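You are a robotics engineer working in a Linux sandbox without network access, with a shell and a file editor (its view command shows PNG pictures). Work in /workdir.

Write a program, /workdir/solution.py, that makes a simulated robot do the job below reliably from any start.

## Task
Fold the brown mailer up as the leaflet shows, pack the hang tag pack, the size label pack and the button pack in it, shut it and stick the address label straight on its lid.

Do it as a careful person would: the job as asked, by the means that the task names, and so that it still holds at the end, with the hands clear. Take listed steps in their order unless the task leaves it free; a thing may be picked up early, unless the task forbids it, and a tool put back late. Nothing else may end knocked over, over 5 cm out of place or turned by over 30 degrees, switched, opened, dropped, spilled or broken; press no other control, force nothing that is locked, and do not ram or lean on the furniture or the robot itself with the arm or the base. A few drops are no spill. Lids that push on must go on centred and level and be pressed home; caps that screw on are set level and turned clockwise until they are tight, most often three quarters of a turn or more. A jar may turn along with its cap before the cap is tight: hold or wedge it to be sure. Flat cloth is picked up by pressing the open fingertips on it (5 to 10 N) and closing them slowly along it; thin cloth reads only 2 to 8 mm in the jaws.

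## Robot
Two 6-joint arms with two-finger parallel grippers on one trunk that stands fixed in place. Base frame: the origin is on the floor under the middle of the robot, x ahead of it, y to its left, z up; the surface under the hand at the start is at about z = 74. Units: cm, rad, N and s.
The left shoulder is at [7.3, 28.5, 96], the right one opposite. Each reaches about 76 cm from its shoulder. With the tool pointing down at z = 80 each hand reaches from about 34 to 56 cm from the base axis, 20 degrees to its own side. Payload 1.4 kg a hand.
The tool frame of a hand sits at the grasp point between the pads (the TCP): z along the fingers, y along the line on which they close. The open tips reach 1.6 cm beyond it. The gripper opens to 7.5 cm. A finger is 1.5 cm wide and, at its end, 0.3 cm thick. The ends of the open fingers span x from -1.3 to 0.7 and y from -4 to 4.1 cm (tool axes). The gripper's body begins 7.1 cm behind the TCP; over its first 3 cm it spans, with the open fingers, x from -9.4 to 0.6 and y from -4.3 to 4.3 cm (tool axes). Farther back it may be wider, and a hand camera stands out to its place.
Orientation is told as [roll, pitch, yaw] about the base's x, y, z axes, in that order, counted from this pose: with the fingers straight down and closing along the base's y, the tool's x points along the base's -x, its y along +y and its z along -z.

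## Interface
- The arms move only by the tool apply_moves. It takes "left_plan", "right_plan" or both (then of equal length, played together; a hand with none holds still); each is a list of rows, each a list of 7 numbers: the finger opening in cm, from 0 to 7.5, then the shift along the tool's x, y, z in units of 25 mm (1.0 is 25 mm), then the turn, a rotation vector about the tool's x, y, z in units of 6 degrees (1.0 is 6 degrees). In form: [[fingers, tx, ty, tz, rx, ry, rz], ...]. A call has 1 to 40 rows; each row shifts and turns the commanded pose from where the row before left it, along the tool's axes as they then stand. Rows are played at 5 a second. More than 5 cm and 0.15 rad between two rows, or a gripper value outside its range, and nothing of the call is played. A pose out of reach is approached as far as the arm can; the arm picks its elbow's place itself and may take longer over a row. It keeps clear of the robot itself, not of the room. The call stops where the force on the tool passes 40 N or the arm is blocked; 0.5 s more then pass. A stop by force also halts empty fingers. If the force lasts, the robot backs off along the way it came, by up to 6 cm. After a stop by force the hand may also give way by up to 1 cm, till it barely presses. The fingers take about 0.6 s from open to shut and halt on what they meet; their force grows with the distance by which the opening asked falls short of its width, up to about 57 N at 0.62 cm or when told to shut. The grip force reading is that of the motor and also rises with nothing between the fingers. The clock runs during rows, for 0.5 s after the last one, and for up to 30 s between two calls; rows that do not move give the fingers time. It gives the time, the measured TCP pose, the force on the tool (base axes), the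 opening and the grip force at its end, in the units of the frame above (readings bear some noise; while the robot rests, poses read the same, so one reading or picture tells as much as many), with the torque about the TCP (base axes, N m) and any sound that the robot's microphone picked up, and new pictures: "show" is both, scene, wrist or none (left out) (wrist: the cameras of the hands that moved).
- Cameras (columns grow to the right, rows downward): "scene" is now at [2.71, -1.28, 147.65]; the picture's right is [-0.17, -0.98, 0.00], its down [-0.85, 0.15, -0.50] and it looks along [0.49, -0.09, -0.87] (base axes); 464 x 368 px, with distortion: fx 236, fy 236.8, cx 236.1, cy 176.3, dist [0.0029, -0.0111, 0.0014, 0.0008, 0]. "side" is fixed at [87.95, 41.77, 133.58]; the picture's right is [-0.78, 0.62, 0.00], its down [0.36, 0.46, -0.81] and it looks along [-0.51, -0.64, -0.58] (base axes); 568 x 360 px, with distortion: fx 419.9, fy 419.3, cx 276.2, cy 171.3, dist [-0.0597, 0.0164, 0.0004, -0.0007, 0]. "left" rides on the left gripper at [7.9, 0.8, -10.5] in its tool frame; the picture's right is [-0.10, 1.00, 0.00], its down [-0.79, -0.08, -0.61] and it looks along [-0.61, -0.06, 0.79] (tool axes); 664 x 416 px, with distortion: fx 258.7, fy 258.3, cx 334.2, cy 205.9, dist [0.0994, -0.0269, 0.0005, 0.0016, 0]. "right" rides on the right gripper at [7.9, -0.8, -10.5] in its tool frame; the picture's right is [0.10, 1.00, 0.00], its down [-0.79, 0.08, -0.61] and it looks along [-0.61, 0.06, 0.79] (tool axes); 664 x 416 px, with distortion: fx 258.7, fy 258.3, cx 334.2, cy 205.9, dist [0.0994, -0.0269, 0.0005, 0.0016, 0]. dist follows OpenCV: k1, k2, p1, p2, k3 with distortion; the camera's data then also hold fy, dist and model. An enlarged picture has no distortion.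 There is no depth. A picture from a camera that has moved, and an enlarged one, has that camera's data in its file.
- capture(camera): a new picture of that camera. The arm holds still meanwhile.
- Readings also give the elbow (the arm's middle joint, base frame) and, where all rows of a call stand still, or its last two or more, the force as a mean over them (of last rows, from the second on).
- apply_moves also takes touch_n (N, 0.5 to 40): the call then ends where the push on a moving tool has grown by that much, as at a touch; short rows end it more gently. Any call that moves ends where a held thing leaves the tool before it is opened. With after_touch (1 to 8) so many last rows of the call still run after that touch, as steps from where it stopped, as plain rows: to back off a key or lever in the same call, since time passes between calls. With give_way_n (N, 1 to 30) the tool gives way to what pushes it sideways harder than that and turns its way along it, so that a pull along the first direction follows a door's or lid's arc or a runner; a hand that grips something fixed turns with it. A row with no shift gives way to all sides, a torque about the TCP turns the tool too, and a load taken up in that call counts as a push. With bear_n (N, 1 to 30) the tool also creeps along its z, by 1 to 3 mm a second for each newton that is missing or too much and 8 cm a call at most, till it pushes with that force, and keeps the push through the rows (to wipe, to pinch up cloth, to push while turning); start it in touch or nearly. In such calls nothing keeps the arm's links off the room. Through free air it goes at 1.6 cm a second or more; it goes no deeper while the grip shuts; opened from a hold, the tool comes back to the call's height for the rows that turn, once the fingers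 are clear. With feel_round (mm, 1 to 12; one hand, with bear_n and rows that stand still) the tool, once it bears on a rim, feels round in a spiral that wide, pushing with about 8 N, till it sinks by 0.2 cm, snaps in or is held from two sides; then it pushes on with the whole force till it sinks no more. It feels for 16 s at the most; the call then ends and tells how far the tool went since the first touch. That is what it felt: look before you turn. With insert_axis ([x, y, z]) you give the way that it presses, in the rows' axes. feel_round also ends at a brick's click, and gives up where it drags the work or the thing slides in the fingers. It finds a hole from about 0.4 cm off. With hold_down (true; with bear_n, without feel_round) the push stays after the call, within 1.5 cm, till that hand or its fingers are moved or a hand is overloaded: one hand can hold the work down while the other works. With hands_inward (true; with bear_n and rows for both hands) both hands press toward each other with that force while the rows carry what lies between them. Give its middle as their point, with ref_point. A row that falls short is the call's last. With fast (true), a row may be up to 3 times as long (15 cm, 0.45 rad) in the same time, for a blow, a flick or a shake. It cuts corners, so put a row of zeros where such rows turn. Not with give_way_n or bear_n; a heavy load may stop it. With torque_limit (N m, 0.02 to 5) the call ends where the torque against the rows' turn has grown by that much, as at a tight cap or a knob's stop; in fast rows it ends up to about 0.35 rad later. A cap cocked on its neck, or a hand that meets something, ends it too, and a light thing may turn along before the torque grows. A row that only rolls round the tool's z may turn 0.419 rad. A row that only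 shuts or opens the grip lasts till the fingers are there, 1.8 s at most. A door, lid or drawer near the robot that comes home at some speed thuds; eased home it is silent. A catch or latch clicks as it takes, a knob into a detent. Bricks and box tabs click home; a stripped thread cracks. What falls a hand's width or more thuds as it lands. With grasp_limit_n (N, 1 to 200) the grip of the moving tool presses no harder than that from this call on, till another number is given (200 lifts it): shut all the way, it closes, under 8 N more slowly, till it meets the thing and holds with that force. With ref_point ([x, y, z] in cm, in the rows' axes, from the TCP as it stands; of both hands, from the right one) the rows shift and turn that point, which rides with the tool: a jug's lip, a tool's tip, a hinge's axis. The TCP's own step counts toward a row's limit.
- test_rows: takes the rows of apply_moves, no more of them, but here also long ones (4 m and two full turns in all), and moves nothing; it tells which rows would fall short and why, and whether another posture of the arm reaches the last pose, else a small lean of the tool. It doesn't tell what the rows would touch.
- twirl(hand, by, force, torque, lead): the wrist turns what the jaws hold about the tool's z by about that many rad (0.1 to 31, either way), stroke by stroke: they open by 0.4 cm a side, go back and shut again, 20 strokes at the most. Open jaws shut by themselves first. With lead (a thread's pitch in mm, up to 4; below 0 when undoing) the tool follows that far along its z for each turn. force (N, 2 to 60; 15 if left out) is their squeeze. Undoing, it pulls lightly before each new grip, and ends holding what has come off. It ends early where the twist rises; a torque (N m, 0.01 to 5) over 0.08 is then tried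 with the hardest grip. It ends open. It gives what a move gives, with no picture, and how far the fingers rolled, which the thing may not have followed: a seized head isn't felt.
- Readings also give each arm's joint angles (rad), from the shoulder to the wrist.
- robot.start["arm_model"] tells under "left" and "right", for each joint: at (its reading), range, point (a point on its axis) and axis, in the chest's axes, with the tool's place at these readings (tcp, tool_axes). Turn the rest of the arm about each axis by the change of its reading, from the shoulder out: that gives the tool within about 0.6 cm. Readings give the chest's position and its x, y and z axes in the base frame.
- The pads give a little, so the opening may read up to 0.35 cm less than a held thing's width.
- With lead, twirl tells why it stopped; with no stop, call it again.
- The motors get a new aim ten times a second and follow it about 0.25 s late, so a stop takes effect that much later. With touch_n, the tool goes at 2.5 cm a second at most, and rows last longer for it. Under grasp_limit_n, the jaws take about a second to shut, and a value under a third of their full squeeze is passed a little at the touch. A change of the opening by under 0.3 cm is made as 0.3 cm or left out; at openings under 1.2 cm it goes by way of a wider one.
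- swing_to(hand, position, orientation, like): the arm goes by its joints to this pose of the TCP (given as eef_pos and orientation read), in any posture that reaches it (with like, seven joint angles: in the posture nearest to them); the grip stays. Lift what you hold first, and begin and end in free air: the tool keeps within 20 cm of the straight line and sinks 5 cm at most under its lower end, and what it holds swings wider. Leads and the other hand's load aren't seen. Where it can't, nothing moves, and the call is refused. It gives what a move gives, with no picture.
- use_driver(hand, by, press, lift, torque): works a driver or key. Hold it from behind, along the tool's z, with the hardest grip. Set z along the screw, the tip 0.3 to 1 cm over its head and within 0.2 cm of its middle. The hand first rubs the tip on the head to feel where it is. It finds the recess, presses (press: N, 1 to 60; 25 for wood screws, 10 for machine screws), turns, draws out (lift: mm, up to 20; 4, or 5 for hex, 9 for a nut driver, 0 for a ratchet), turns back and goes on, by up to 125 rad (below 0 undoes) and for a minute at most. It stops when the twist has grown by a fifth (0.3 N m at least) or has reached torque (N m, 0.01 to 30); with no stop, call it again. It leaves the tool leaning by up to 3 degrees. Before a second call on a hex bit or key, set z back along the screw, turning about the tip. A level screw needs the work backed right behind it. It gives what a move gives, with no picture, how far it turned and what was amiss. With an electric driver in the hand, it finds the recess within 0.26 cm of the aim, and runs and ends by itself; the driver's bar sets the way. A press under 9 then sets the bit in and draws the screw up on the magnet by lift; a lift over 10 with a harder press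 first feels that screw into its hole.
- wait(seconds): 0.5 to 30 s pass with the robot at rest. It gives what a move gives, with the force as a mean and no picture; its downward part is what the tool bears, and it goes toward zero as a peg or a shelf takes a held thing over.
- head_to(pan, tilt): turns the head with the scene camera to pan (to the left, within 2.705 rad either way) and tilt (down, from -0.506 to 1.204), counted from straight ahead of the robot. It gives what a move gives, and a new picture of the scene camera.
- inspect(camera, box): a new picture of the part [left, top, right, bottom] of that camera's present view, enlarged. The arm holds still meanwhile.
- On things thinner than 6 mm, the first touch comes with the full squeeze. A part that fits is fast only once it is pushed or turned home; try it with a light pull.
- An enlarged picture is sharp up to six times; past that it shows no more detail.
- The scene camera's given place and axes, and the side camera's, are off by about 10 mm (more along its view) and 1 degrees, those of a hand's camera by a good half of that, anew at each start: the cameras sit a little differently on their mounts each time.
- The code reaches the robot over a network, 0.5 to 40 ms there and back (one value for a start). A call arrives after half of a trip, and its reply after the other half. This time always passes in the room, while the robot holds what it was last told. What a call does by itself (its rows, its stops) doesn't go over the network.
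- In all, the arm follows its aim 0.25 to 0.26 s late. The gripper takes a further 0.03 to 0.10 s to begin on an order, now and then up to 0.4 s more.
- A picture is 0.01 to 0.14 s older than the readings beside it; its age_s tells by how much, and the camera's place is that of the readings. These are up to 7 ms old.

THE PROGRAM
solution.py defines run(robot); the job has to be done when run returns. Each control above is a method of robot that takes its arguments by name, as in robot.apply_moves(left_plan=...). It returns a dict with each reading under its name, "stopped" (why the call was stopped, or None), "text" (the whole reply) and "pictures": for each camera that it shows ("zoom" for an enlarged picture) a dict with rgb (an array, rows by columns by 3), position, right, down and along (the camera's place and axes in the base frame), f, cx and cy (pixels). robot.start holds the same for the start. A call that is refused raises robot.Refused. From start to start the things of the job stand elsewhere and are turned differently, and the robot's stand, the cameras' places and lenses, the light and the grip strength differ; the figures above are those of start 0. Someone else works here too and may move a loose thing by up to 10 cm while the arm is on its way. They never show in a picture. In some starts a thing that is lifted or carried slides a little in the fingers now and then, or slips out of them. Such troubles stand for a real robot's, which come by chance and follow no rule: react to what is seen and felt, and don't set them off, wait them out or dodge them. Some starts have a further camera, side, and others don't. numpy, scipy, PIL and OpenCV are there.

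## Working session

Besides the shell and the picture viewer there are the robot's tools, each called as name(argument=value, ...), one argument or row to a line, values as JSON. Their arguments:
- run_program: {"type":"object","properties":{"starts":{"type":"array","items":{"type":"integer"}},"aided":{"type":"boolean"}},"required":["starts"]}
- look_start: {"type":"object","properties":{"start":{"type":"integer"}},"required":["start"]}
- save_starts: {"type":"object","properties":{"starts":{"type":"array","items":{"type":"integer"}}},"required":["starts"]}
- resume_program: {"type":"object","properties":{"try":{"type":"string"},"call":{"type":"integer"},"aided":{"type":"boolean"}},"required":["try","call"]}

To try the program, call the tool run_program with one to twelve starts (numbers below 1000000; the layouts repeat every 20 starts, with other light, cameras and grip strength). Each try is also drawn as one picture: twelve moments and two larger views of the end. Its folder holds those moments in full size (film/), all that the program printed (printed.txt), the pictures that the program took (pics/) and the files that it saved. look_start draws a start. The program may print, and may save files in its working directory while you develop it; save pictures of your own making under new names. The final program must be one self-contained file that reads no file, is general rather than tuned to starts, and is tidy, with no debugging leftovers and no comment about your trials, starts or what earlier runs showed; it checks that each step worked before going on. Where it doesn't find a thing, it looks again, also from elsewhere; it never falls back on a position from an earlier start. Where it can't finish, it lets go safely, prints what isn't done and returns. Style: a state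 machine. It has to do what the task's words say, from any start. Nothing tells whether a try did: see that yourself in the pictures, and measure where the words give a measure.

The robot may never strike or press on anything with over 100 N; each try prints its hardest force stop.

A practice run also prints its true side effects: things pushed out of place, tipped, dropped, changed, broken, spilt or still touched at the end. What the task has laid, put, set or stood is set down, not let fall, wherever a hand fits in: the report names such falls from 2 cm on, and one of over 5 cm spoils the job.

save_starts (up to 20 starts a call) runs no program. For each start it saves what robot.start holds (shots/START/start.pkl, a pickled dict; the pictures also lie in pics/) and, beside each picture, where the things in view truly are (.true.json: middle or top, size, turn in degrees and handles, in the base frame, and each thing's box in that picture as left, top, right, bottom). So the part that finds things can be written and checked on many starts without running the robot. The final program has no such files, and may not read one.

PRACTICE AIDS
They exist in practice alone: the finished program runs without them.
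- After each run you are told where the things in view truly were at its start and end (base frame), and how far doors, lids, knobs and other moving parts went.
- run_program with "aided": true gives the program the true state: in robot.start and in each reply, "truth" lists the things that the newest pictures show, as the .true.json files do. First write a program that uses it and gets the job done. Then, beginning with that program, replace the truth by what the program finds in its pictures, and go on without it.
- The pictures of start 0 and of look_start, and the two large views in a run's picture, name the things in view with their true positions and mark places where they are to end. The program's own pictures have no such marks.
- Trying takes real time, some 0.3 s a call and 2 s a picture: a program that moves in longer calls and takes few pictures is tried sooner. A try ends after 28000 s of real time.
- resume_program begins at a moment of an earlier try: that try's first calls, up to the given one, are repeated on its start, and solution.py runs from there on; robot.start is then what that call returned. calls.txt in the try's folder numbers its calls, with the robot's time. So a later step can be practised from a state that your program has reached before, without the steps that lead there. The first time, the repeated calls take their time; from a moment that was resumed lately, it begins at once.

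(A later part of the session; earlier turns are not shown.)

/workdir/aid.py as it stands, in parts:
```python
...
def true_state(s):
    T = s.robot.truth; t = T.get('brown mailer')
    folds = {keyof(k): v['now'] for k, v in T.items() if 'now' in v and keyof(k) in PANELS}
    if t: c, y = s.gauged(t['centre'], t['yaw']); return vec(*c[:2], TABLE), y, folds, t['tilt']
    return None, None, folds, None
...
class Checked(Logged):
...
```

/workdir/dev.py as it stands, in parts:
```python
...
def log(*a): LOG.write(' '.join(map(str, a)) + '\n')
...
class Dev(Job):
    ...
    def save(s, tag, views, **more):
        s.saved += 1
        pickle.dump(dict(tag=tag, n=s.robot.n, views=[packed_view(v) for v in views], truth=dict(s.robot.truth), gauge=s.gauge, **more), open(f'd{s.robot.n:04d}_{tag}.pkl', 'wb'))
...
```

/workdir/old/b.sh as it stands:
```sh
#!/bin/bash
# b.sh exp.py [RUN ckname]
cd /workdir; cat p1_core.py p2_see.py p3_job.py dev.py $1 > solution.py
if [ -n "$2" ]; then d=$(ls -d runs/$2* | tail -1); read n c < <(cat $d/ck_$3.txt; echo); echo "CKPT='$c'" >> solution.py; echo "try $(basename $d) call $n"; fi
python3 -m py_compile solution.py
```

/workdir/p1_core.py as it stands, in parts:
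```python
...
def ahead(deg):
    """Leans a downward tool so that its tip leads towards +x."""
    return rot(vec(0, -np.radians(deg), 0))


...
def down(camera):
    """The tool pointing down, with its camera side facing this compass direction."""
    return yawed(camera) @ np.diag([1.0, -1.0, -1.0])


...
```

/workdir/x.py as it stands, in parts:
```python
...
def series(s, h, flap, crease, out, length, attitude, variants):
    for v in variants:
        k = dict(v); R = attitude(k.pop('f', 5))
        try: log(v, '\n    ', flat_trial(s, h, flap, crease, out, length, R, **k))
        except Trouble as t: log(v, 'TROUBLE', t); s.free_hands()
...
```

```bash
cd /workdir && sed -n 300,570p p5_job.py; cat x_flat.py; cat x.py
```

```text
    WINGS = "folding the lid's wings"
    LID = "shutting the lid"
    LABEL = "sticking the label on"
    RUB = "pressing the label down"
    DONE = "done"


class GiveUp(Exception):
    """A step has been tried too often."""


class Job(Packer):
    """The state machine. A state's method checks what was last seen, acts once if need be, and returns the next state."""
    BOTH = ("right", "left")

    def __init__(self, robot):
        super().__init__(robot)
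        self.state, self.tries, self.calibrated, self.packed = State.SURVEY, Counter(), set(), []

    def run(self):
        try:
            while self.state is not State.DONE:
                try:
                    self.state = getattr(self, "do_" + self.state.name.lower())()
                except (Trouble, self.robot.Refused) as trouble:
                    print(f"While {self.state.value}: {trouble}")
                    self.recover()
        except GiveUp as reason:
            states = list(State)
            print(f"Gave up {reason}. Not done:", "; ".join(state.value for state in states[states.index(self.state):-1]))
        self.holding.clear()
        self.free_hands()

    def may_try(self, what, times):
        self.tries[what] += 1
        return self.tries[what] <= times

    def insist(self, what, times):
        if not self.may_try(what, times):
            raise GiveUp(what)

    def free_hands(self):
        """Takes the hands off the work, the one that pressed it down last. A held pack is set down; a label or a wall is kept."""
        hands = self.hands
        for h in (hands.moved_last, OTHER[hands.moved_last]):
            try:
                if h in self.holding:
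                    self.move(h, self.holding[h])
                    continue
                if h == "right" and h in self.held:
                    self.lift_off(h, 3)
                    self.put_pack_back()
                if h in self.held:
                    self.travel(h, LOOKOUT[h]._replace(g=0), load=6)
                    continue
                if hands.pose(h)[0][2] < TABLE + 16 or hands.opening[h] < 7.5:
                    self.let_go(h, 6)
                self.travel(h, LOOKOUT[h])
            except (Trouble, self.robot.Refused) as trouble:
                print(f"While freeing the {h} hand: {trouble}")

    def recover(self):
        """Frees the hands and looks at everything afresh."""
        while True:
            self.insist("recovering", 15)
            self.free_hands()
            try:
                if len(self.calibrated) == 2:
                    self.look(*self.loose_creases())
                    if not self.holding and not self.held:
                        self.find_packs([name for name in PACKS if name not in self.packed])
                return
            except (Trouble, self.robot.Refused) as trouble:
                print(f"While looking again: {trouble}")

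    def moved_to_place(self, slack):
        """Takes one step towards having the blank at the work place with no pack in the way, if that is needed."""
        way = self.way_to_place()
        if blocking := [name for name, place in self.packs.items() if self.in_way(name, place, way)]:
            self.insist("moving packs out of the way", 12)
            if not any(self.shift_pack(name, way) for name in sorted(self.packs, key=lambda name: name not in blocking)):
                raise Trouble(f"there is no free place for the {blocking[0]}")
            self.find_packs(PACKS)
        elif self.off_place() > slack and self.may_try(f"sliding the blank while {self.state.value}", 10):
            self.slide_blank(way)
            self.look()
        else:
            return False
        return True

    # ---- the states

    def do_survey(self):
        self.insist("looking for the things", 3)
        self.centre = vec(35, 0, TABLE)
        self.park()
        if self.find_blank(with_head=True) < 0.6:
            raise Trouble("the flat mailer is not clearly seen")
        self.find_bounds()
        return State.CALIBRATE

    def do_calibrate(self):
        for h in self.BOTH:
            if h not in self.calibrated:
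                self.insist("calibrating the hands", 6)
                centre, yaw, share = self.centre, self.yaw, self.calibrate_hand(h)
                self.find_blank()
                if share > 0.7 and np.linalg.norm(self.centre - centre) < 0.3 and abs(wrap(self.yaw - yaw)) < 1:
                    self.calibrated.add(h)
                return State.CALIBRATE
        self.find_label()
        self.find_packs(PACKS)
        return State.PLACE

    def do_place(self):
        return State.PLACE if self.moved_to_place(1) else State.INNER_WALLS

    def do_inner_walls(self):
        if self.moved_to_place(2.5):
            return State.INNER_WALLS
        for h in self.BOTH:
            if self.folds[h + " top"] + self.folds[h + " inner"] < 29:
                self.insist(f"creasing the {h} inner wall", 12)
                self.crease_inner_wall(h)
                self.look(h + " inner")
                return State.INNER_WALLS
        return State.BACK_EARS

    def do_back_ears(self):
        if self.moved_to_place(2.5):
            return State.BACK_EARS
        for side in self.BOTH:
            name = side + " back ear"
            if self.folds[name] < 82 and self.may_try(name, 10):
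                self.fold_back_ear(side)
                self.look(name)
                return State.BACK_EARS
        return State.FRONT_WALL

    def do_front_wall(self):
        if self.moved_to_place(2.5):
            return State.FRONT_WALL
        if self.folds["front"] < 58:
            self.insist("raising the front wall", 12)
            self.raise_front()
        elif self.folds["front"] < 76 and self.may_try("setting the front wall", 3):
            self.set_front()
        else:
            return State.FRONT_EARS
        self.look("front")
        return State.FRONT_WALL

    def do_front_ears(self):
        for h in self.BOTH:
            name = h + " front ear"
            if self.folds[name] < 78:
                self.insist("folding the " + name, 4)
                self.fold_front_ear(h)
                self.look(name)
                return State.FRONT_EARS
        return State.FRONT_EARS if self.moved_to_place(2) else State.OUTER_WALLS

    def do_outer_walls(self):
        for h in self.BOTH:
            if self.folds[h + " outer"] < 30:
                self.insist(f"creasing the {h} outer wall", 4)
                self.crease_outer_wall(h)
                self.look(h + " outer", h + " inner")
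                return State.OUTER_WALLS
        return State.SIDE_WALLS

    def do_side_walls(self):
        h = next((h for h in self.BOTH if not self.locked(h)), None)
        for holder in [holder for holder in self.holding if self.locked(OTHER[holder])]:
            self.let_go(holder)
        if h is None:
            self.look()
            return State.PACKS
        if OTHER[h] not in self.holding:
            self.insist("holding the box", 5)
            self.pinch_wall(OTHER[h]) if self.locked(OTHER[h]) else self.hold_back_up()
            self.look("back")
        elif self.folds["back"] < 70:
            self.let_go(OTHER[h])
            self.look("back")
        elif (abs(self.off_hold()) > (1.3, 1.3, 4)).any() and self.may_try("shifting the held box", 8):
            self.shift_hold(OTHER[h])
            self.look()
        else:
            self.insist(f"locking the {h} wall", 6)
            self.roll_wall(h)
            self.look(h + " outer", h + " top", h + " inner")
        return State.SIDE_WALLS

    def do_packs(self):
        if self.off_place() > 2.5 and self.may_try("moving the box", 3):
            self.carry_box()
            self.look()
            return State.PACKS
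        waiting = [name for name in PACKS if name not in self.packed]
        if not waiting:
            return State.WINGS
        name, level = waiting[0], len(self.packed)
        self.insist("packing the " + name, 6)
        self.find_packs(waiting)
        if name in self.packs and np.linalg.norm(self.local(self.packs[name][0])[:2]) > 9:
            found = self.grasp(name, *self.packs[name], (0, 10, -12, 20))
            if not found:
                self.shift_pack(name, self.way_to_place()[-1:])
                return State.PACKS
            self.pack(name, *found, level)
        if self.in_box(self.look(), name, level):
            self.packed.append(name)
            self.packs.pop(name, None)
        return State.PACKS

    def do_wings(self):
        least = min(self.folds[h + " wing"] for h in SIDE)
        if least < 45:
            self.insist("creasing the wings", 3)
            self.crease_wings()
        elif least < 84 and self.may_try("flattening the wings", 3):
            self.flatten_wings()
        else:
            return State.LID
        self.look("left wing", "right wing", "lid")
        return State.WINGS

    def do_lid(self):
        if self.tucked() and (self.folds["lid"] > 87 or not self.may_try("pressing the lid home", 2)):
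            return State.LABEL
        if self.tucked():
            self.shut_lid()
        elif self.folds["lid"] > 16:
            self.insist("raising the lid again", 6)
            self.raise_lid()
        elif min(self.folds[h + " wing"] for h in SIDE) < 75 and self.may_try("going back to the wings", 1):
            return State.WINGS
        elif self.off_place() > 3.5 and self.may_try("moving the box", 5):
            self.carry_box()
        elif self.folds["tuck"] < 22:
            self.insist("creasing the tuck flap", 5)
            self.crease_tuck()
        else:
            self.insist("shutting the lid", 5)
            self.shut_lid()
        self.look("lid", "tuck")
        return State.LID

    def do_label(self):
        self.insist("sticking the label on", 4)
        if "left" not in self.held:
            if self.tries["sticking the label on"] > 1 and self.label_on_lid(self.look()):
                return State.RUB
            self.find_label()
            self.take_label()
        self.stick_label()
        return State.RUB

    def do_rub(self):
        self.insist("pressing the label down", 3)
        self.rub_label()
        seen = self.label_on_lid(self.look("lid"))
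        if seen is None:
            raise Trouble("the label is not seen on the lid")
        print(f"The label lies {seen[0]:.1f} cm from its place, turned by {seen[1]:.0f} degrees; the lid is at {self.folds['lid']:.0f} degrees.")
        return State.DONE if self.folds["lid"] > 86 else State.RUB


def run(robot):
    Job(robot).run()
TESTROWS = 0
def flat_trial(s, h, flap, crease, out, length, R, tilt=-4.5, load=18, inward=4, squeeze=9, ramp=1.5, behind=None, press=13, inward2=2, limit=7, leans=(1, 5, 9), pics=(1, 2), zoom=False, short=1.8, g0=7.5, rows=6):
    hands, out = s.hands, vec(*out, 0); axis = np.cross(out, UP); crease = vec(*crease, CARD)
    behind = behind or 7.1 - length; foot = crease - behind * out
    def heel(g): return vec(0.6, -np.sign(R[:, 1] @ out) * g / 2, 1.6)
    def stand(lean, g, push=FREE, up=0.0, asked=None): return s.at(foot + up * UP, rot(axis * np.radians(lean)) @ R, asked or g, heel(g), push)
    def footing(): return vec(*s.where(h, heel(hands.width(h)))[:2], CARD)
    T = []
    def note(tag, pic=False):
        p, Q = hands.pose(h); y = yawed(-s.yaw) @ Q[:, 1]; y *= np.sign(y @ out); A = s.where(h, heel(hands.width(h))); a = ''
        if pic:
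            s.robot.truth.clear(); s.robot.capture(camera=h); f = true_state(s)[2]; a = ' =%.1f' % (f.get(flap, -99) + (f.get(flap.replace('inner', 'top'), 0) if 'inner' in flap else 0))
        T.append(f"{tag} l{np.degrees(np.arcsin(y[2])):.1f} A{(crease - A) @ out:.2f},{A[2]:.2f} g{hands.width(h):.2f}/{hands.last[h + '_grasp_force']:.0f}{a}")
    footed = -load * UP - inward * out
    s.travel(h, stand(-4, g0, up=3))
    s.move(h, landing(stand(tilt - 1, g0, footed)) + [stand(tilt, g0, footed)] * 2); note('L')
    foot = footing(); asked = (crease - foot) @ out + length - short
    s.move(h, [stand(tilt + a, g0 - .4, footed, asked=asked) for a in np.linspace(0, ramp, rows)], options=dict(grasp_limit_n=squeeze)); note('S')
    if zoom: s.robot.inspect(camera=h, box=[200, 170, 470, 340])
    foot = footing(); base = hands.width(h) - length
    for i, lean in enumerate(leans):
        c, si = cos_sin(lean)
        s.move(h, [stand(lean, base * c + np.sqrt(length ** 2 - (base * si) ** 2), -press * UP - inward2 * out, asked=asked)], turn=8.2, options=dict(grasp_limit_n=limit)); note(str(lean), i in pics)
    if zoom: s.robot.inspect(camera=h, box=[200, 170, 470, 340])
    foot = footing()
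    s.move(h, [stand(lean, g0, -press * UP)] * 3 + [stand(lean, g0), stand(lean, g0, up=3)], options=dict(grasp_limit_n=200))
    s.robot.truth.clear(); s.robot.capture(camera=h); c, y, f, _ = true_state(s)
    if c is None: s.robot.capture(camera='side'); c, y, f, _ = true_state(s)
    if c is not None: T.append(f'd{(c - s.centre) @ yawed(s.yaw) @ out:.1f}'); s.centre, s.yaw = c, y
    return ' | '.join(T) + ' rest %.1f' % f.get(flap, -99)
def series(s, h, flap, crease, out, length, attitude, variants):
    for v in variants:
        k = dict(v); R = attitude(k.pop('f', 5))
        try: log(v, '\n    ', flat_trial(s, h, flap, crease, out, length, R, **k))
        except Trouble as t: log(v, 'TROUBLE', t); s.free_hands()
TESTROWS = 0
def flat_trial(s, h, flap, crease, out, length, R, tilt=-4.5, load=18, inward=4, squeeze=9, ramp=1.5, behind=None, press=13, inward2=2, limit=7, leans=(1, 5, 9), pics=(1, 2), zoom=False, short=1.8, g0=7.5, rows=6):
    hands, out = s.hands, vec(*out, 0); axis = np.cross(out, UP); crease = vec(*crease, CARD)
    behind = behind or 7.1 - length; foot = crease - behind * out
    def heel(g): return vec(0.6, -np.sign(R[:, 1] @ out) * g / 2, 1.6)
    def stand(lean, g, push=FREE, up=0.0, asked=None): return s.at(foot + up * UP, rot(axis * np.radians(lean)) @ R, asked or g, heel(g), push)
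    def footing(): return vec(*s.where(h, heel(hands.width(h)))[:2], CARD)
    T = []
    def note(tag, pic=False):
        p, Q = hands.pose(h); y = yawed(-s.yaw) @ Q[:, 1]; y *= np.sign(y @ out); A = s.where(h, heel(hands.width(h))); a = ''
        if pic:
            s.robot.truth.clear(); s.robot.capture(camera=h); f = true_state(s)[2]; a = ' =%.1f' % (f.get(flap, -99) + (f.get(flap.replace('inner', 'top'), 0) if 'inner' in flap else 0))
        T.append(f"{tag} l{np.degrees(np.arcsin(y[2])):.1f} A{(crease - A) @ out:.2f},{A[2]:.2f} g{hands.width(h):.2f}/{hands.last[h + '_grasp_force']:.0f}{a}")
    footed = -load * UP - inward * out
    s.travel(h, stand(-4, g0, up=3))
    s.move(h, landing(stand(tilt - 1, g0, footed)) + [stand(tilt, g0, footed)] * 2); note('L')
    foot = footing(); asked = (crease - foot) @ out + length - short
    s.move(h, [stand(tilt + a, g0 - .4, footed, asked=asked) for a in np.linspace(0, ramp, rows)], options=dict(grasp_limit_n=squeeze)); note('S')
    if zoom: s.robot.inspect(camera=h, box=[200, 170, 470, 340])
    foot = footing(); base = hands.width(h) - length
    for i, lean in enumerate(leans):
        c, si = cos_sin(lean)
        s.move(h, [stand(lean, base * c + np.sqrt(length ** 2 - (base * si) ** 2), -press * UP - inward2 * out, asked=asked)], turn=8.2, options=dict(grasp_limit_n=limit)); note(str(lean), i in pics)
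    if zoom: s.robot.inspect(camera=h, box=[200, 170, 470, 340])
    foot = footing()
    s.move(h, [stand(lean, g0, -press * UP)] * 3 + [stand(lean, g0), stand(lean, g0, up=3)], options=dict(grasp_limit_n=200))
    s.robot.truth.clear(); s.robot.capture(camera=h); c, y, f, _ = true_state(s)
    if c is None: s.robot.capture(camera='side'); c, y, f, _ = true_state(s)
    if c is not None: T.append(f'd{(c - s.centre) @ yawed(s.yaw) @ out:.1f}'); s.centre, s.yaw = c, y
    return ' | '.join(T) + ' rest %.1f' % f.get(flap, -99)
def series(s, h, flap, crease, out, length, attitude, variants):
    for v in variants:
        k = dict(v); R = attitude(k.pop('f', 5))
        try: log(v, '\n    ', flat_trial(s, h, flap, crease, out, length, R, **k))
        except Trouble as t: log(v, 'TROUBLE', t); s.free_hands()
def run(robot):
    s = Checked(robot); s.robot.capture(camera='side'); s.robot.capture(camera='scene'); c, y, f, _ = true_state(s); log(s.centre, s.yaw, c, y)
    V = [dict(zoom=True), dict(), dict(tilt=-6.5), dict(tilt=-6.5, ramp=3.5), dict(tilt=-3, ramp=0), dict(ramp=0), dict(squeeze=6, limit=5), dict(squeeze=13, limit=11), dict(limit=9, press=18, inward2=4),
         dict(f=15), dict(f=22), dict(f=1), dict(leans=(-2, -1, 0, 1, 3, 6), pics=(3, 5)), dict(behind=1.0, g0=6.6), dict(inward=1, inward2=1), dict(inward=7, inward2=4)]
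    try: series(s, 'right', 'right back ear', (8.3, -8.5), (0, -1), 5.15, lambda f: ahead(f) @ down(180), V)
    except Exception: log(traceback.format_exc())
```

resume_program(
  try="121_start134",
  call=265,
  aided=true,
)

```text
start 134: the program ran to its end; ended at 565 s after 183 calls; force stops 0; side effects: none; picture: runs/122_start134/film.png
truly, at the start (base frame, cm): brown mailer middle [41.5, -3.3, 74.1], turned -79.0 degrees; hang tag pack middle [57.6, -28.7, 74.8], turned -165.0 degrees; brown mailer inside top [41.9, -3.2, 74.3], turned -79.0 degrees; size label pack middle [74.4, -24.7, 74.8], turned 171.0 degrees; button pack middle [37.8, -33.5, 74.8], turned 111.0 degrees; address label middle [54.2, 25.5, 81.5], turned -53.0 degrees; brown mailer left front ear middle [30.9, 5.8, 74.1], turned to -0.0 degrees (shut 90.0, open 0.0); brown mailer left outer wall middle [39.2, 8.4, 74.1], turned to -0.0 degrees (shut 90.0, open 0.0); brown mailer left wall top middle [38.5, 11.9, 74.1], turned to 0.0 degrees (shut 90.0, open 0.0); brown mailer left inner wall middle [37.8, 15.2, 74.1], turned to 0.0 degrees (shut 90.0, open 0.0); brown mailer front wall middle [33.0, -5.0, 74.1], turned to 0.0 degrees (shut 90.0, open 0.0); brown mailer left back ear middle [47.9, 9.2, 74.1], turned to 0.0 degrees (shut 90.0, open 0.0); brown mailer right front ear middle [35.2, -15.8, 74.1], turned to -0.0 degrees (shut 90.0, open 0.0); brown mailer right inner wall middle [45.3, -21.9, 74.1], turned to 0.0 degrees (shut 90.0, open 0.0); brown mailer back wall middle [50.2, -1.6, 74.1], turned to -0.0 degrees (shut 90.0, open 0.0); brown mailer right wall top middle [44.6, -18.5, 74.1], turned to 0.0 degrees (shut 90.0, open 0.0)
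truly, at the end (base frame, cm): brown mailer middle [35.1, -4.7, 74.1], turned -86.0 degrees; hang tag pack middle [57.6, -28.7, 74.8], turned -165.0 degrees; brown mailer inside top [35.5, -4.7, 74.3], turned -86.0 degrees; size label pack middle [74.4, -24.7, 74.8], turned 171.0 degrees; button pack middle [37.8, -33.5, 74.8], turned 111.0 degrees; address label middle [54.2, 25.5, 81.5], turned -53.0 degrees; brown mailer right back ear middle [44.5, -15.1, 74.3], turned to 3.3 degrees (shut 90.0, open 0.0); brown mailer right outer wall middle [35.9, -16.7, 74.2], turned to 0.0 degrees (shut 90.0, open 0.0); brown mailer right lid wing middle [53.2, -13.6, 74.2], turned to 0.3 degrees (shut 90.0, open 0.0); brown mailer right wall top middle [36.1, -20.2, 74.2], turned to 0.6 degrees (shut 90.0, open 0.0); brown mailer right inner wall middle [36.3, -23.0, 76.0], turned to 35.0 degrees (shut 90.0, open 0.0); brown mailer back wall middle [43.9, -4.2, 74.1], turned to -0.0 degrees (shut 90.0, open 0.0); brown mailer lid middle [52.5, -3.6, 74.2], turned to 0.0 degrees (shut 90.0, open 0.0); brown mailer right front ear middle [27.2, -16.2, 74.2], turned to 0.1 degrees (shut 90.0, open 0.0); brown mailer tuck flap middle [60.8, -3.1, 74.2], turned to -0.0 degrees (shut 90.0, open 0.0); brown mailer front wall middle [26.4, -5.3, 74.2], turned to 0.0 degrees (shut 90.0, open 0.0)
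truly, parts that move: brown mailer left front ear turns from 90 (shut) to 0 (open) degrees: -0 at the start, -0 to -0 on the way, 0 at the end; brown mailer left outer wall turns from 90 (shut) to 0 (open) degrees: -0 at the start, -0.1 to -0 on the way, -0 at the end; brown mailer left wall top turns from 90 (shut) to 0 (open) degrees: 0 at the start, -0.7 to 5.6 on the way, -0.1 at the end; brown mailer left inner wall turns from 90 (shut) to 0 (open) degrees: 0 at the start, -0.5 to 72.6 on the way, 34 at the end; brown mailer front wall turns from 90 (shut) to 0 (open) degrees: 0 at the start, 0 to 0.1 on the way, 0 at the end; brown mailer left back ear turns from 90 (shut) to 0 (open) degrees: 0 at the start, 0 to 0.2 on the way, 0.2 at the end; brown mailer right front ear turns from 90 (shut) to 0 (open) degrees: -0 at the start, -0 to 0.1 on the way, 0.1 at the end; brown mailer right inner wall turns from 90 (shut) to 0 (open) degrees: 0 at the start, -0.5 to 76.8 on the way, 35 at the end
```

```bash
cd /workdir; cat runs/122_start134/log.txt; cat runs/122_start134/printed.txt; ls runs/122_start134/pics | head -20
```

```text
RESUME 265 374.7 374.7
[36.   -4.82 74.  ] 0.551075904431859 [36.03 -4.83 74.  ] 0.7900529080634442
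{'zoom': True} 
     L l-2.4 A2.17,-0.09 g7.49/0 | S l-2.3 A1.98,-0.09 g6.96/10 | 1 l1.4 A1.81,-0.06 g6.86/6 | 5 l5.0 A1.85,-0.08 g6.84/4 =9.6 | 9 l8.8 A1.60,-0.10 g5.75/0 =0.3 | d0.2 rest 0.3
{} 
     L l-2.5 A2.10,-0.08 g7.47/0 | S l-2.4 A1.98,-0.12 g6.97/12 | 1 l1.6 A1.71,-0.06 g6.68/6 | 5 l5.2 A1.52,-0.05 g6.27/0 =0.3 | 9 l8.7 A1.46,-0.08 g5.56/0 =0.3 | d0.1 rest 0.3
{'tilt': -6.5} 
     L l-4.0 A1.99,0.10 g7.44/0 | S l-2.8 A1.29,-0.08 g6.37/6 | 1 l1.2 A1.06,-0.04 g6.08/8 | 5 l4.6 A0.94,-0.04 g5.26/0 =0.6 | 9 l8.6 A0.99,-0.07 g5.26/0 =0.6 | d0.2 rest 0.6
{'tilt': -6.5, 'ramp': 3.5} 
     L l-3.6 A2.04,0.05 g7.44/0 | S l-2.4 A1.37,-0.10 g6.31/12 | 1 l1.5 A1.09,-0.06 g6.01/5 | 5 l4.9 A1.10,-0.09 g6.01/5 =9.4 | 9 l8.9 A1.00,-0.05 g5.54/0 =0.1 | d-0.1 rest 0.1
{'tilt': -3, 'ramp': 0} 
     L l-2.1 A2.08,-0.10 g7.49/0 | S l-2.2 A1.95,-0.10 g6.92/9 | 1 l1.1 A1.86,-0.03 g6.85/6 | 5 l5.0 A1.57,-0.07 g5.75/0 =0.1 | 9 l8.4 A1.53,-0.07 g5.42/0 =0.1 | d0.1 rest 0.1
{'ramp': 0} 
     L l-2.5 A2.08,-0.09 g7.47/0 | S l-2.5 A1.96,-0.08 g6.94/10 | 1 l1.0 A1.82,-0.05 g6.85/6 | 5 l4.6 A1.55,-0.04 g5.75/0 =0.0 | 9 l8.5 A1.51,-0.08 g5.43/0 =0.0 | d0.0 rest 0.2
{'squeeze': 6, 'limit': 5} 
     L l-2.4 A2.07,-0.07 g7.47/0 | S l-2.3 A2.04,-0.09 g6.96/6 | 1 l1.2 A1.95,-0.07 g6.92/5 | 5 l4.7 A1.95,-0.08 g6.88/3 =9.4 | 9 l8.6 A1.68,-0.08 g5.79/0 =0.3 | d0.1 rest 0.3
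{'squeeze': 13, 'limit': 11} 
     L l-2.5 A2.08,-0.08 g7.45/0 | S l-2.4 A1.84,-0.11 g6.80/12 | 1 l1.7 A1.01,-0.05 g5.68/6 | 5 l5.2 A1.02,-0.08 g5.36/0 =1.1 | 9 l8.9 A1.01,-0.05 g5.36/0 =1.1 | d0.0 rest 1.1
{'limit': 9, 'press': 18, 'inward2': 4} 
     L l-2.5 A2.17,-0.09 g7.49/0 | S l-1.9 A1.69,-0.08 g6.64/13 | 1 l0.9 A1.54,-0.10 g6.40/9 | 5 l4.9 A1.59,-0.11 g6.36/7 =10.5 | 9 l9.2 A1.60,-0.13 g6.33/6 =15.8 | d0.0 rest 0.3
{'f': 15} 
     L l-2.9 A2.10,-0.04 g7.47/0 | S l-2.6 A1.93,-0.08 g6.94/10 | 1 l1.2 A1.81,0.01 g6.86/6 | 5 l4.8 A1.52,-0.01 g5.75/0 =1.1 | 9 l8.5 A1.48,-0.05 g5.43/0 =1.1 | d0.2 rest 1.1
{'f': 22} 
     L l-3.1 A2.14,-0.01 g7.47/0 | S l-3.0 A1.96,-0.03 g6.88/7 | 1 l1.1 A1.86,-0.00 g6.83/5 | 5 l4.9 A1.64,0.01 g6.55/7 =13.6 | 9 l8.9 A1.65,0.00 g6.51/5 =19.0 | d0.2 rest 2.7
{'f': 1} 
     L l-2.3 A2.14,-0.12 g7.47/0 | S l-2.1 A2.00,-0.11 g7.02/7 | 1 l1.0 A1.93,-0.08 g6.99/6 | 5 l4.8 A1.73,-0.07 g6.67/6 =11.6 | 9 l9.2 A1.61,-0.04 g6.36/7 =16.3 | d0.0 rest 3.3
{'leans': (-2, -1, 0, 1, 3, 6), 'pics': (3, 5)} 
     L l-2.5 A2.08,-0.10 g7.44/0 | S l-2.3 A1.87,-0.10 g6.83/7 | -2 l-1.9 A1.74,-0.04 g6.79/5 | -1 l-1.3 A1.77,-0.06 g6.79/5 | 0 l0.0 A1.76,-0.08 g6.77/5 | 1 l1.2 A1.46,-0.04 g6.27/6 =8.7 | 3 l2.9 A1.40,-0.04 g6.24/5 | 6 l6.5 A1.10,-0.05 g5.67/4 =11.0 | d-0.4 rest 4.4
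{'behind': 1.0, 'g0': 6.6} 
     L l-2.8 A1.14,-0.08 g6.55/0 | S l-2.4 A0.78,-0.09 g5.77/12 | 1 l1.1 A0.47,-0.06 g5.47/6 | 5 l4.8 A0.47,-0.09 g5.46/5 =12.6 | 9 l8.8 A0.21,-0.07 g4.36/0 =3.1 | d0.1 rest 3.1
{'inward': 1, 'inward2': 1} 
     L l-2.2 A1.78,-0.12 g7.41/0 | S l-2.1 A1.68,-0.14 g6.99/6 | 1 l0.5 A1.79,-0.07 g6.96/5 | 5 l5.0 A1.24,-0.05 g6.16/5 =10.3 | 9 l8.9 A1.18,-0.01 g6.03/6 =14.8 | d0.0 rest 3.7
{'inward': 7, 'inward2': 4} 
     L l-2.7 A2.34,-0.09 g7.50/0 | S l-2.4 A2.10,-0.09 g6.73/12 | 1 l1.3 A1.85,-0.05 g6.17/9 | 5 l5.0 A1.86,-0.08 g6.14/8 =13.5 | 9 l8.9 A1.87,-0.06 g6.08/6 =18.3 | d-0.5 rest 3.3
306_right.json
306_right.png
307_side.json
307_side.png
308_scene.json
308_scene.png
313_zoom.json
313_zoom.png
316_right.json
316_right.png
318_right.json
318_right.png
319_zoom.json
319_zoom.png
321_right.json
321_right.png
329_right.json
329_right.png
331_right.json
331_right.png
```

```bash
cd /workdir && python3 -c "
from PIL import Image
ims=[Image.open(f'runs/122_start134/pics/{n}.png').convert('RGB') for n in ('313_zoom','316_right','318_right','319_zoom')]
W=max(i.width for i in ims);H=max(i.height for i in ims)
m=Image.new('RGB',(2*W,2*H))
for k,i in enumerate(ims): m.paste(i,((k%2)*W,(k//2)*H))
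m.save('v/m122.png');print(m.size)"
```

```text
(1328, 832)
```

View /workdir/v/m122.png

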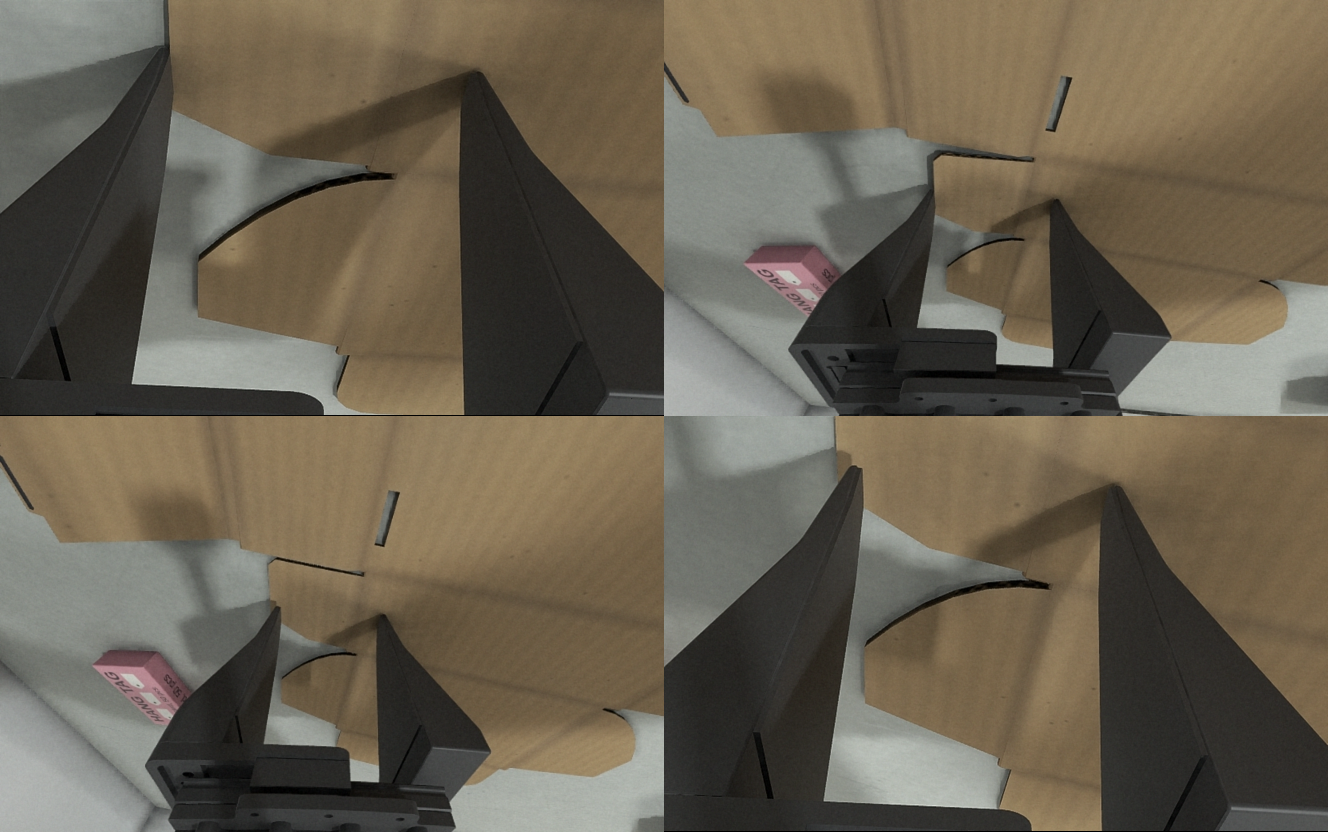

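```bash
cd /workdir && cat lg2.py; for s in 134 140 141; do echo == $s; python3 lg2.py 121_start$s | cut -c1-170 | head -60; done
```

```text
import sys,subprocess,re
# compact: collapse stroke series, drop repeats
out=subprocess.run(['python3','lg.py']+sys.argv[1:],capture_output=True,text=True).stdout.split('\n'); last=None; seen=set()
for l in out:
    m=re.match(r' (\d+) (crease_inner_wall \w+|fold_back_ear \w+|raise_front) => +(\[.*?\] \S+) .*?\((\w+)=\d+\)(.*)',l)
    if m:
        v=re.search(m[4]+r'=(-?\d+)',m[5]); t=(v[1] if v else '.')+(' '+m[5][m[5].index('WRONG'):] if 'WRONG' in m[5] else '')
        print((' '+t) if last==m[4] else f'{"" if last else chr(10)} | {m[1]} {m[4]} {m[3]}: {t}',end=''); last=m[4]; continue
    if l.startswith('====='): seen=set()
    k=re.sub(r'\d\.\d\d','',l)
    if k in seen or not l: continue
    seen.add(k); print('\n'+l.replace('; the commanded pose is now the measured one','').replace('stopped in ','')[:190],end=''); last=None
print()
== 134

===== 121_start134
gauge (([41.5, -3.3, 74. ]), ([42.03, -3.66, 74. ]), (-0.2099470919365558)) bounds 29.0 -44.5 80.0 (29.5, 85, -44)
cal right 0.99 [-0.8 0.8 -0.3 -1. -0.8 2.4]
cal left 0.99 [ 0. 0.8 -1.1 -0.1 -1. -3.6]
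 90 slide_blank =>  [36.6 -3.8] 4 
 106 slide_blank =>  [36.3 -4.1] -1 
 | 122 ri [36.3 -4.4] -0: . . . 5 6 26 36 | 213 li [36.1 -4.2] 0: 2 3 20 34 | 265 rbe [36. -5.1] 0: . . . . . . . . 4
 382 slide_blank =>  [36. -4.] -0 
 | 398 rbe [36. -4.1] 0: 6 | 411 lbe [36. -4.5] 0: 19 41 78 86 | 461 front [35.9 -4.5] 0: . 15 33
 500 raise_front
 STOP 504 row 19 (right hand): the held thing left the tool
 STOP 505 row 2 (right hand): the held thing left the tool
 =>  [37.5 -4.7] 1 (front=75) front=66
 514 set_front =>  [37.5 -4.8] 2 (front=84) front=80 lfe=-6 rfe=-6
 532 fold_front_ear right =>  [37.5 -5.1] 2 (rfe=86) rfe=85
 552 fold_front_ear left =>  [37.5 -5. ] 2 (lfe=86) lfe=83
 571 crease_outer_wall right =>  [37.7 -5.2] 3 (ro=42 ri=36) ro=42 ri=37
 591 crease_outer_wall left =>  [37.8 -5.2] 2 (lo=42 li=36) lo=43 lt=2 li=34
 611 hold_back_up
PRINT While locking the side walls: the right hand does not reach [ 47.3 -23.6 75.1]
 611 recover =>  [37.8 -5.2] 2 (base=0 front=78 back=-1 lid=0) front=78
 625 hold_back_up
 625 recover =>  [37.7 -5.1] 2 (base=0 front=78 back=-1 lid=0) front=78
 643 hold_back_up
PRINT While locking the side walls: the right hand does not reach [ 47.3 -23.6 75.2]
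 643 recover =>  [37.8 -5.2] 2 (base=0 front=78 back=0 lid=-1) front=78
 661 hold_back_up
PRINT While locking the side walls: the right hand does not reach [ 47.3 -23.7 75.1]
 661 recover =>  [37.6 -5.1] 2 (base=0 front=78 back=-1 lid=0) front=78 lid=-2
 679 hold_back_up
 679 recover =>  [37.7 -5.2] 2 (base=0 front=78 back=1 lid=-2) front=78
PRINT Gave up holding the box. Not done: locking the side walls; packing the packs; folding the lid's wings; shutting the lid; sticking the label on; pressing the label d
label in box frame [18.57 29.47 7.5 ] 34.0 0
END SIDE_WALLS 701 1063.7
== 140

===== 121_start140
gauge (([ 36.6, -10. , 74. ]), ([35.8 , -8.15, 74. ]), (-0.473212269938756)) bounds 23.5 -51.5 74.5 (24, 75, -56)
cal right 0.98 [-0.1 1. -0.4 2. 2. -2.9]
cal left 0.98 [-0.3 0.3 -0.5 -1. -1. -1.1]
 96 slide_blank =>  [36.1 -4.4] -2 
 | 112 ri [36.1 -4.3] -2: 13 30 | 138 li [36.2 -3.4] -2: . 12 28 35 | 190 rbe [36.1 -3.7] -2: . . . . . . 5 6 20 37 | 320 lbe [35.9 -4.2] -3: 16 40 76 83 | 370 front [36.
 409 set_front
 STOP 417 row 4 (left hand): the force on the tool passed its limit at 40 N (the readings are from after the stop)
PRINT While raising the front wall: row 4 (left hand): the force on the tool passed its limit at 40 N (the readings are from after the stop)
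 417 recover =>  [40. -4.5] 6 (base=0 front=66 back=-0 lid=-0) front=77 lfe=-2 rfe=-2 rbe=34
 447 slide_blank =>  [36.8 -4.2] 2 
 463 fold_front_ear right =>  [36.8 -4.2] 2 (rfe=86) rfe=84
 483 fold_front_ear left =>  [36.8 -4.2] 2 (lfe=86) lfe=84
 502 crease_outer_wall right =>  [37. -4.3] 2 (ro=42 ri=29) ro=42 ri=31
 522 crease_outer_wall left =>  [37. -4.1] 3 (lo=42 li=38) lo=42 li=32
 542 hold_back_up =>  [34.8 -2.3] -5 (back=86) lbe=103 lo=34 rbe=33 ro=34 rw=2 0.74 WRONG lbe=83/103
 =>  [34.8 -2.6] -5 (back=0) lbe=88 lo=31 lw=2
 572 hold_back_up =>  [35.6 -3.1] -10 (back=86) back=61 lo=35 rfe=86 rbe=-2 ro=11 rw=4 0.54 0.74
 =>  [35.6 -3.1] -10 TILT 27 (back=60) back=60 tuck=-5 lbe=87 rfe=84 rbe=6 ro=19 0.25 0.37 WRONG ro=11/19 rbe=-2/6
PRINT While locking the side walls: the mailer is not clearly seen
 602 recover =>  [35.6 -3.1] -10 TILT 27 (base=0 front=75 back=60 lid=1) front=75 back=60 0.51 0.51 WRONG ro=11/19 rbe=-2/6
PRINT While looking again: the mailer is not clearly seen
 =>  [35.6 -3.1] -10 TILT 27 (base=0 front=75 back=60 lid=1) front=75 back=60 0.37 0.37 WRONG ro=11/19 rbe=-2/6
PRINT Gave up recovering. Not done: locking the side walls; packing the packs; folding the lid's wings; shutting the lid; sticking the label on; pressing the label down
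label in box frame [15.5 23.61 7.5 ] 33.0 0
END SIDE_WALLS 658 1200.3
== 141

===== 121_start141
gauge (([36.6, 4.3, 74. ]), ([36.1 , 4.13, 74. ]), (-0.4151866770902757)) bounds 18.5 -44.0 73.5 (18, 75, -46)
cal right 0.99 [-0.4 0.5 -0.2 2.4 0.3 4.1]
cal left 0.98 [-0. 0.6 -0.3 -0. -0.8 0.7]
 90 shift_pack hang tag pack 90 take_pack hang tag pack 171.64402281953235 10 109 slide_blank =>  [36. -3.4] 1 front=-2
 | 125 ri [36. -3.5] 1: . . 22 37 | 177 li [35.9 -3.6] 1: . 18 32 | 216 rbe [35.9 -4.3] 1: . . . . . 3 4 22 38 72 | 345 lbe [35.8 -5.4] 0: . 30 76 84 | 396 front [35.6 -5
 447 set_front =>  [35.6 -5.8] 1 (front=84) front=80 lfe=-9 rfe=-9
 465 fold_front_ear right =>  [35.6 -5.9] 1 (rfe=86) rfe=84
 485 fold_front_ear left =>  [35.6 -5.8] 1 (lfe=86) front=78 lfe=84
 504 crease_outer_wall right =>  [35.6 -5.9] 0 (ro=42 ri=39) ro=42 ri=34
 524 crease_outer_wall left =>  [35.5 -5.7] 1 (lo=42 li=31) lo=44 li=32
 544 hold_back_up =>  [34.5 -2.5] -11 (back=86) back=56 tuck=-2 lbe=90 lo=41 rbe=65 ro=29 ri=29 0.44 0.71
 =>  [34.5 -2.5] -11 TILT 24 (back=58) back=58 lfe=82 0.29 0.50
PRINT While locking the side walls: the mailer is not clearly seen
 574 recover =>  [34.5 -2.5] -11 TILT 24 (base=0 front=78 back=58 lid=-3) front=78 back=58 lid=-3 0.49 0.49
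PRINT While looking again: the mailer is not clearly seen
 =>  [34.5 -2.5] -11 TILT 24 (base=0 front=78 back=58 lid=-3) front=78 back=58 lid=-3 0.50 0.50
PRINT Gave up recovering. Not done: locking the side walls; packing the packs; folding the lid's wings; shutting the lid; sticking the label on; pressing the label down
label in box frame [ 8.43 32.1 7.5 ] -6.0 0
END SIDE_WALLS 634 1228.0
```

```bash
cd /workdir && cat b.sh && cat aid.py | head -120
```

```text
#!/bin/bash
# b.sh exp.py [RUN call]...
cd /workdir; cat p1_core.py p2_see.py p2b_track.py p3_bench.py p4_fold.py p5_job.py dev.py aid.py $1 > solution.py; shift
echo "CKPT=[]" >> solution.py
while [ -n "$1" ]; do d=$(ls -d runs/$1* | tail -1); read n st c < <(grep "^$2 " $d/ck.txt | tail -1); echo "CKPT+=['$c']" >> solution.py; echo "try $(basename $d) call $n $st"; shift 2; done
python3 -m py_compile solution.py
BOUNDS={(36.6,-10.0):(24,75,-56),(36.6,4.3):(18,75,-46),(25.5,-2.3):(15,63,-44),(34.1,-11.2):(17,68,-48),(38.0,-3.7):(25.5,77,-44),(33.2,3.2):(19,70,-43),(42.5,4.9):(25,77,-44),(44.1,2.3):(26.5,81,-43),(39.3,2.0):(24,77,-44),(39.2,0.7):(21,74,-42),(38.8,2.1):(29.5,77,-44),(51.0,-2.3):(25,78,-43),(43.3,2.2):(20,74,-45),(26.7,4.0):(15,66,-44),(41.5,-3.3):(29.5,85,-44),(31.3,-1.1):(17,68,-45),(38.9,0.1):(24.5,70,-45),(25.3,1.1):(15,68,-44),(33.7,3.9):(21,71,-45),(34.7,-0.9):(21,71,-45)}
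def fmt(folds, keys=None): return ' '.join(f"{short(k)}={v:.0f}" for k, v in folds.items() if (abs(v) > 1.5 if keys is None else k in keys))
def logged(cls, names):
    for n in names:
        def w(s, *a, _f=getattr(cls, n), _n=n, **k):
            log(f'- {s.robot.n} {_n}', *[x for x in a if isinstance(x, (str, int, float))]); return _f(s, *a, **k)
        setattr(cls, n, w)
def stepped(cls):
    for st in list(State)[:-1]:
        def w(s, _f=getattr(cls, 'do_' + st.name.lower())):
            s.ck(); return _f(s)
        setattr(cls, 'do_' + st.name.lower(), w)
class Logged(Dev): pass
logged(Logged, 'fold_back_ear raise_front crease_inner_wall set_front fold_front_ear crease_outer_wall hold_back_up roll_wall crease_wings flatten_wings crease_tuck shut_lid raise_lid shift_hold slide_blank carry_box take_pack shift_pack draw_pack_in pack take_label stick_label rub_label recover pinch_wall'.split())
stepped(Logged)
def true_state(s):
    T = s.robot.truth; t = T.get('brown mailer')
    folds = {keyof(k): v['now'] for k, v in T.items() if 'now' in v and keyof(k) in PANELS}
    if t: c, y = s.gauged(t['centre'], t['yaw']); return vec(*c[:2], TABLE), y, folds, t['tilt']
    return None, None, folds, None
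class Aided(Logged):
    def find_bounds(s):
        s.save('over', [s.overview()], centre=s.centre, yaw=s.yaw); s.set_gauge(); s.robot.inspect(camera='scene', box=[150, 20, 330, 140])
        f, l, w = BOUNDS[min(BOUNDS, key=lambda k: np.linalg.norm(s.gauge[0][:2] - k))]; d = s.gauge[1] - s.gauge[0]
        s.table_front, s.wall, s.leaflet = f, w, np.linspace((l, -25, 0), (l, 25, 0), 40); log('gauge', s.gauge, 'bounds', f, l, w)
    def calibrate_hand(s, h):
        r = Job.calibrate_hand(s, h); log('cal', h, '%.2f' % r, np.degrees(s.hands.arm[h].errors[:6]).round(1)); return r
    def true_pack(s, n):
        t = s.robot.truth.get(n); return t and s.gauged(t['centre'], t['yaw'] - 90)
    def true_label(s):
        t = s.robot.truth.get('address label'); return t and s.gauged(t['centre'], t['yaw'])
    def find_packs(s, names):
        s.park(); s.robot.truth.clear(); o = s.overview(); first = not getattr(s, 'had_packs', 0); s.had_packs = 1
        if any(n not in s.robot.truth for n in names):
            s.travel('right', Stop(vec(27, -28, TABLE + 24), down(180), 7.5)); s.save('hsearch', [s.hand_view('right')])
        for n in names:
            s.packs.pop(n, None); p = s.true_pack(n); log('   pack', n, p)
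            if p:
                s.packs[n] = p
                if first: s.save('pack', [s.close_up(o, block(*p, (14, 14, 2)))], name=n)
    def find_label(s):
        s.park(); o = s.overview(); s.label = s.true_label(); log('   label', s.label)
        s.save('label', [s.close_up(o, block(*s.label, (14, 14, 2))), o])
    def look(s, *changed):
        s.robot.truth.clear(); before = s.centre, s.yaw, dict(s.folds)
        for h in SIDE: s.travel(h, LOOKOUT[h])
        frames = panel_frames(s.folds)
        points = [s.world(frames[name][0] @ vec(u, v, 0) + frames[name][1]) for name, (*_, outline) in PANELS.items() for u, v in outline]
        views = [s.close_up(s.overview(), points, 10)] + [s.hand_view(h) for h in SIDE]
        c, y, folds, tilt = true_state(s)
        if c is None or any(k not in folds for k in changed if k in PANELS and k != 'base'):
            try: s.robot.capture(camera='side'); c, y, folds, tilt = true_state(s)
            except s.robot.Refused: pass
        s.save('look', views, centre=before[0], yaw=before[1], folds=before[2], changed=changed, packs=dict(s.packs), packed=list(s.packed), label=s.label, state=s.state.name)
        if c is not None: s.centre, s.yaw = c, y
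        s.folds.update(folds)
        log(f'  LOOK {s.robot.n} t={s.robot.t:.0f}', c if c is None else c[:2].round(1), '%.0f' % s.yaw, f'TILT {tilt}' if tilt else '', '| pred', fmt(before[2], changed[:4]), '|', fmt(folds), '| hidden', ' '.join(short(k) for k in PANELS if k not in folds and k != 'base'))
def aided_run(robot, cls=None):
    s = (cls or Aided)(robot); G = globals()
    def fit_pack(view, n, c, y): s.save('hpack', [view], name=n, guess=(c, y)); return s.true_pack(n)
    def fit_label(view, c, y): s.save('hlabel', [view], guess=(c, y)); return s.true_label()
    def fit_hanging_label(view, expected, axes): s.save('hang', [view], expected=expected, axes=axes); log('   hang', expected, s.true_label()); return 0, 0, 0
    G.update(fit_pack=fit_pack, fit_label=fit_label, fit_hanging_label=fit_hanging_label, print=lambda *a: log('PRINT', *a))
    try: s.run()
    except Exception: log(traceback.format_exc())
    t = s.robot.truth.get('address label'); m = s.robot.truth.get('brown mailer')
    if t and m: log('label in box frame', (vec(*t['centre']) - vec(*m['centre'][:2], 74)) @ yawed(m['yaw'] + 90), wrap(t['yaw'] - m['yaw']), t['tilt'])
    log('END', s.state.name, s.robot.n, s.robot.t)
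def tr(s, tag, keys, h=None, cams=('side', 'scene'), hs=()):
    """log the truth of some creases, taking as few pictures as needed"""
    s.robot.truth.clear()
    for c in ([h] if h else []) + list(cams):
        try: s.robot.capture(camera=c)
        except s.robot.Refused: continue
        c_, y, folds, tilt = true_state(s)
        if all(k in folds for k in keys): break
    log('  TR', s.robot.n, tag, ' '.join(f"{short(k)}={folds[k]:.1f}" if k in folds else short(k) + '=?' for k in keys), '' if c_ is None else f'box {c_[:2].round(1)} {y:.0f} {tilt}',
        *[f"| {x[0]} g={s.hands.width(x):.2f} gf={s.hands.last[x + '_grasp_force']:.0f} tip={s.where(x).round(2)} f={(s.hands.force(x) @ yawed(s.yaw)).round(0)} read={(vec(*s.hands.last[x + '_contact_force']) @ yawed(s.yaw)).round(0)}" for x in hs or ([h] if h else [])])
    return folds
Dev.tr = tr
class Checked(Logged):
    def find_bounds(s):
        Job.find_bounds(s); s.set_gauge(); s.robot.inspect(camera='scene', box=[150, 20, 330, 140])
        log('gauge', s.gauge, 'bounds', s.table_front, s.wall, s.leaflet[:, 0].min(), BOUNDS[min(BOUNDS, key=lambda k: np.linalg.norm(s.gauge[0][:2] - k))])
    calibrate_hand = Aided.calibrate_hand; true_pack = Aided.true_pack; true_label = Aided.true_label
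    def find_packs(s, names):
        Job.find_packs(s, names); o = []
        for n in names:
            p, t = s.packs.get(n), s.true_pack(n)
            o.append(short(n) + (' MISSING' if p is None else f' {p[0][:2].round(0)} {p[1]:.0f}') + ('' if p is not None and t is not None and np.linalg.norm(p[0] - t[0]) < .6 else f' TRUE {t}'))
        log('   packs', *o)
    def find_label(s):
        Job.find_label(s); log('   label', s.label, s.true_label())
    def look(s, *changed):
        s.robot.truth.clear(); before = s.centre, s.yaw, dict(s.folds); G = globals(); real = G['track_mailer']; got = []
        def spy(views, guesses, ch): r = real(views, guesses, ch); got.append((views, guesses, r)); return r
        G['track_mailer'] = spy
        try: return Job.look(s, *changed)
        finally:
            G['track_mailer'] = real
            if got:
                s.save('look', got[0][0], centre=before[0], yaw=before[1], folds=before[2], guesses=got[0][1], changed=changed, packs=dict(s.packs), packed=list(s.packed), label=s.label, state=s.state.name)
                c, y, folds, tilt = true_state(s); bad = [f'{short(k)}={s.folds[k]:.0f}/{v:.0f}' for k, v in folds.items() if abs(s.folds[k] - v) > 6]
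                if c is not None and (np.linalg.norm(c - s.centre) > .45 or abs(wrap(y - s.yaw)) > 1.5): bad.append(f'{c[:2].round(1)} {y:.0f}')
                log(f'  LOOK {s.robot.n} t={s.robot.t:.0f}', s.centre[:2].round(1), '%.0f' % s.yaw, f'TILT {tilt}' if tilt else '', '| pred', fmt(before[2], changed[:4]), '|', fmt({**s.folds, **folds}), '| share', *['%.2f' % g[2][1] for g in got], *(['WRONG'] + bad if bad else []))
TRACE = dict(shut_lid=['lid', 'tuck'], steer=['lid', 'tuck']); FELT = []
def traced_move(s, h, stops, **how):
    r = Job.move(s, h, stops, **how); who = sys._getframe(1).f_code.co_name
    if who == 'press': FELT.append(f"{-stops[0].push[2]:.0f}/{np.linalg.norm(s.hands.last[h + '_contact_force']):.0f}")
    if who in TRACE: s.tr(who, TRACE[who], cams=('side', 'scene', 'right'), hs=(h,))
    return r
def seat(s, h):
    n = s.robot.n; FELT.clear(); r = None
    try: r = Job.seat_tabs(s, h); return r
    finally: log('   seat', h, r, 'calls', s.robot.n - n, *FELT)
Checked.move = traced_move; Checked.seat_tabs = seat
def checked_run(robot, cls=None):
    s = (cls or Checked)(robot); G = globals(); real = dict(G)
    def fit_hanging_label(view, expected, axes):
        s.save('hang', [view], expected=expected, axes=axes); r = real['fit_hanging_label'](view, expected, axes); t = s.true_label(); log('   hang', r, 'true', t and ((t[0] - expected) @ axes, wrap(t[1] - s.yaw))); return r
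```

```bash
cd /workdir && cat > x2.py <<'E'
def run(robot):
    s = Checked(robot); s.robot.capture(camera='side'); s.robot.capture(camera='scene'); c, y, f, _ = true_state(s); log(s.centre, s.yaw, c, y)
    B = dict(leans=(1, 4, 7), pics=(2,))
    A = [dict(limit=9, press=18, inward2=4), dict(limit=9, load=21, press=21, inward=6, inward2=6), dict(limit=7, squeeze=7, load=18, press=18, inward=5.5, inward2=5.5), dict(limit=11, squeeze=11, load=22, press=22, inward=7, inward2=7),
         dict(limit=9, press=18, inward=5, inward2=5, f=15), dict(limit=9, press=18, inward=5, inward2=5, f=-2)]
    V = [{**B, **a} for a in A * 3]
    try: series(s, 'right', 'right back ear', (8.3, -8.5), (0, -1), 5.15, lambda f: ahead(f) @ down(180), V)
    except Exception: log(traceback.format_exc())
E
cat x_flat.py x2.py > x.py && ./b.sh x.py 121_start134 265
```

```text
try 121_start134 call 265 BACK_EARS
```

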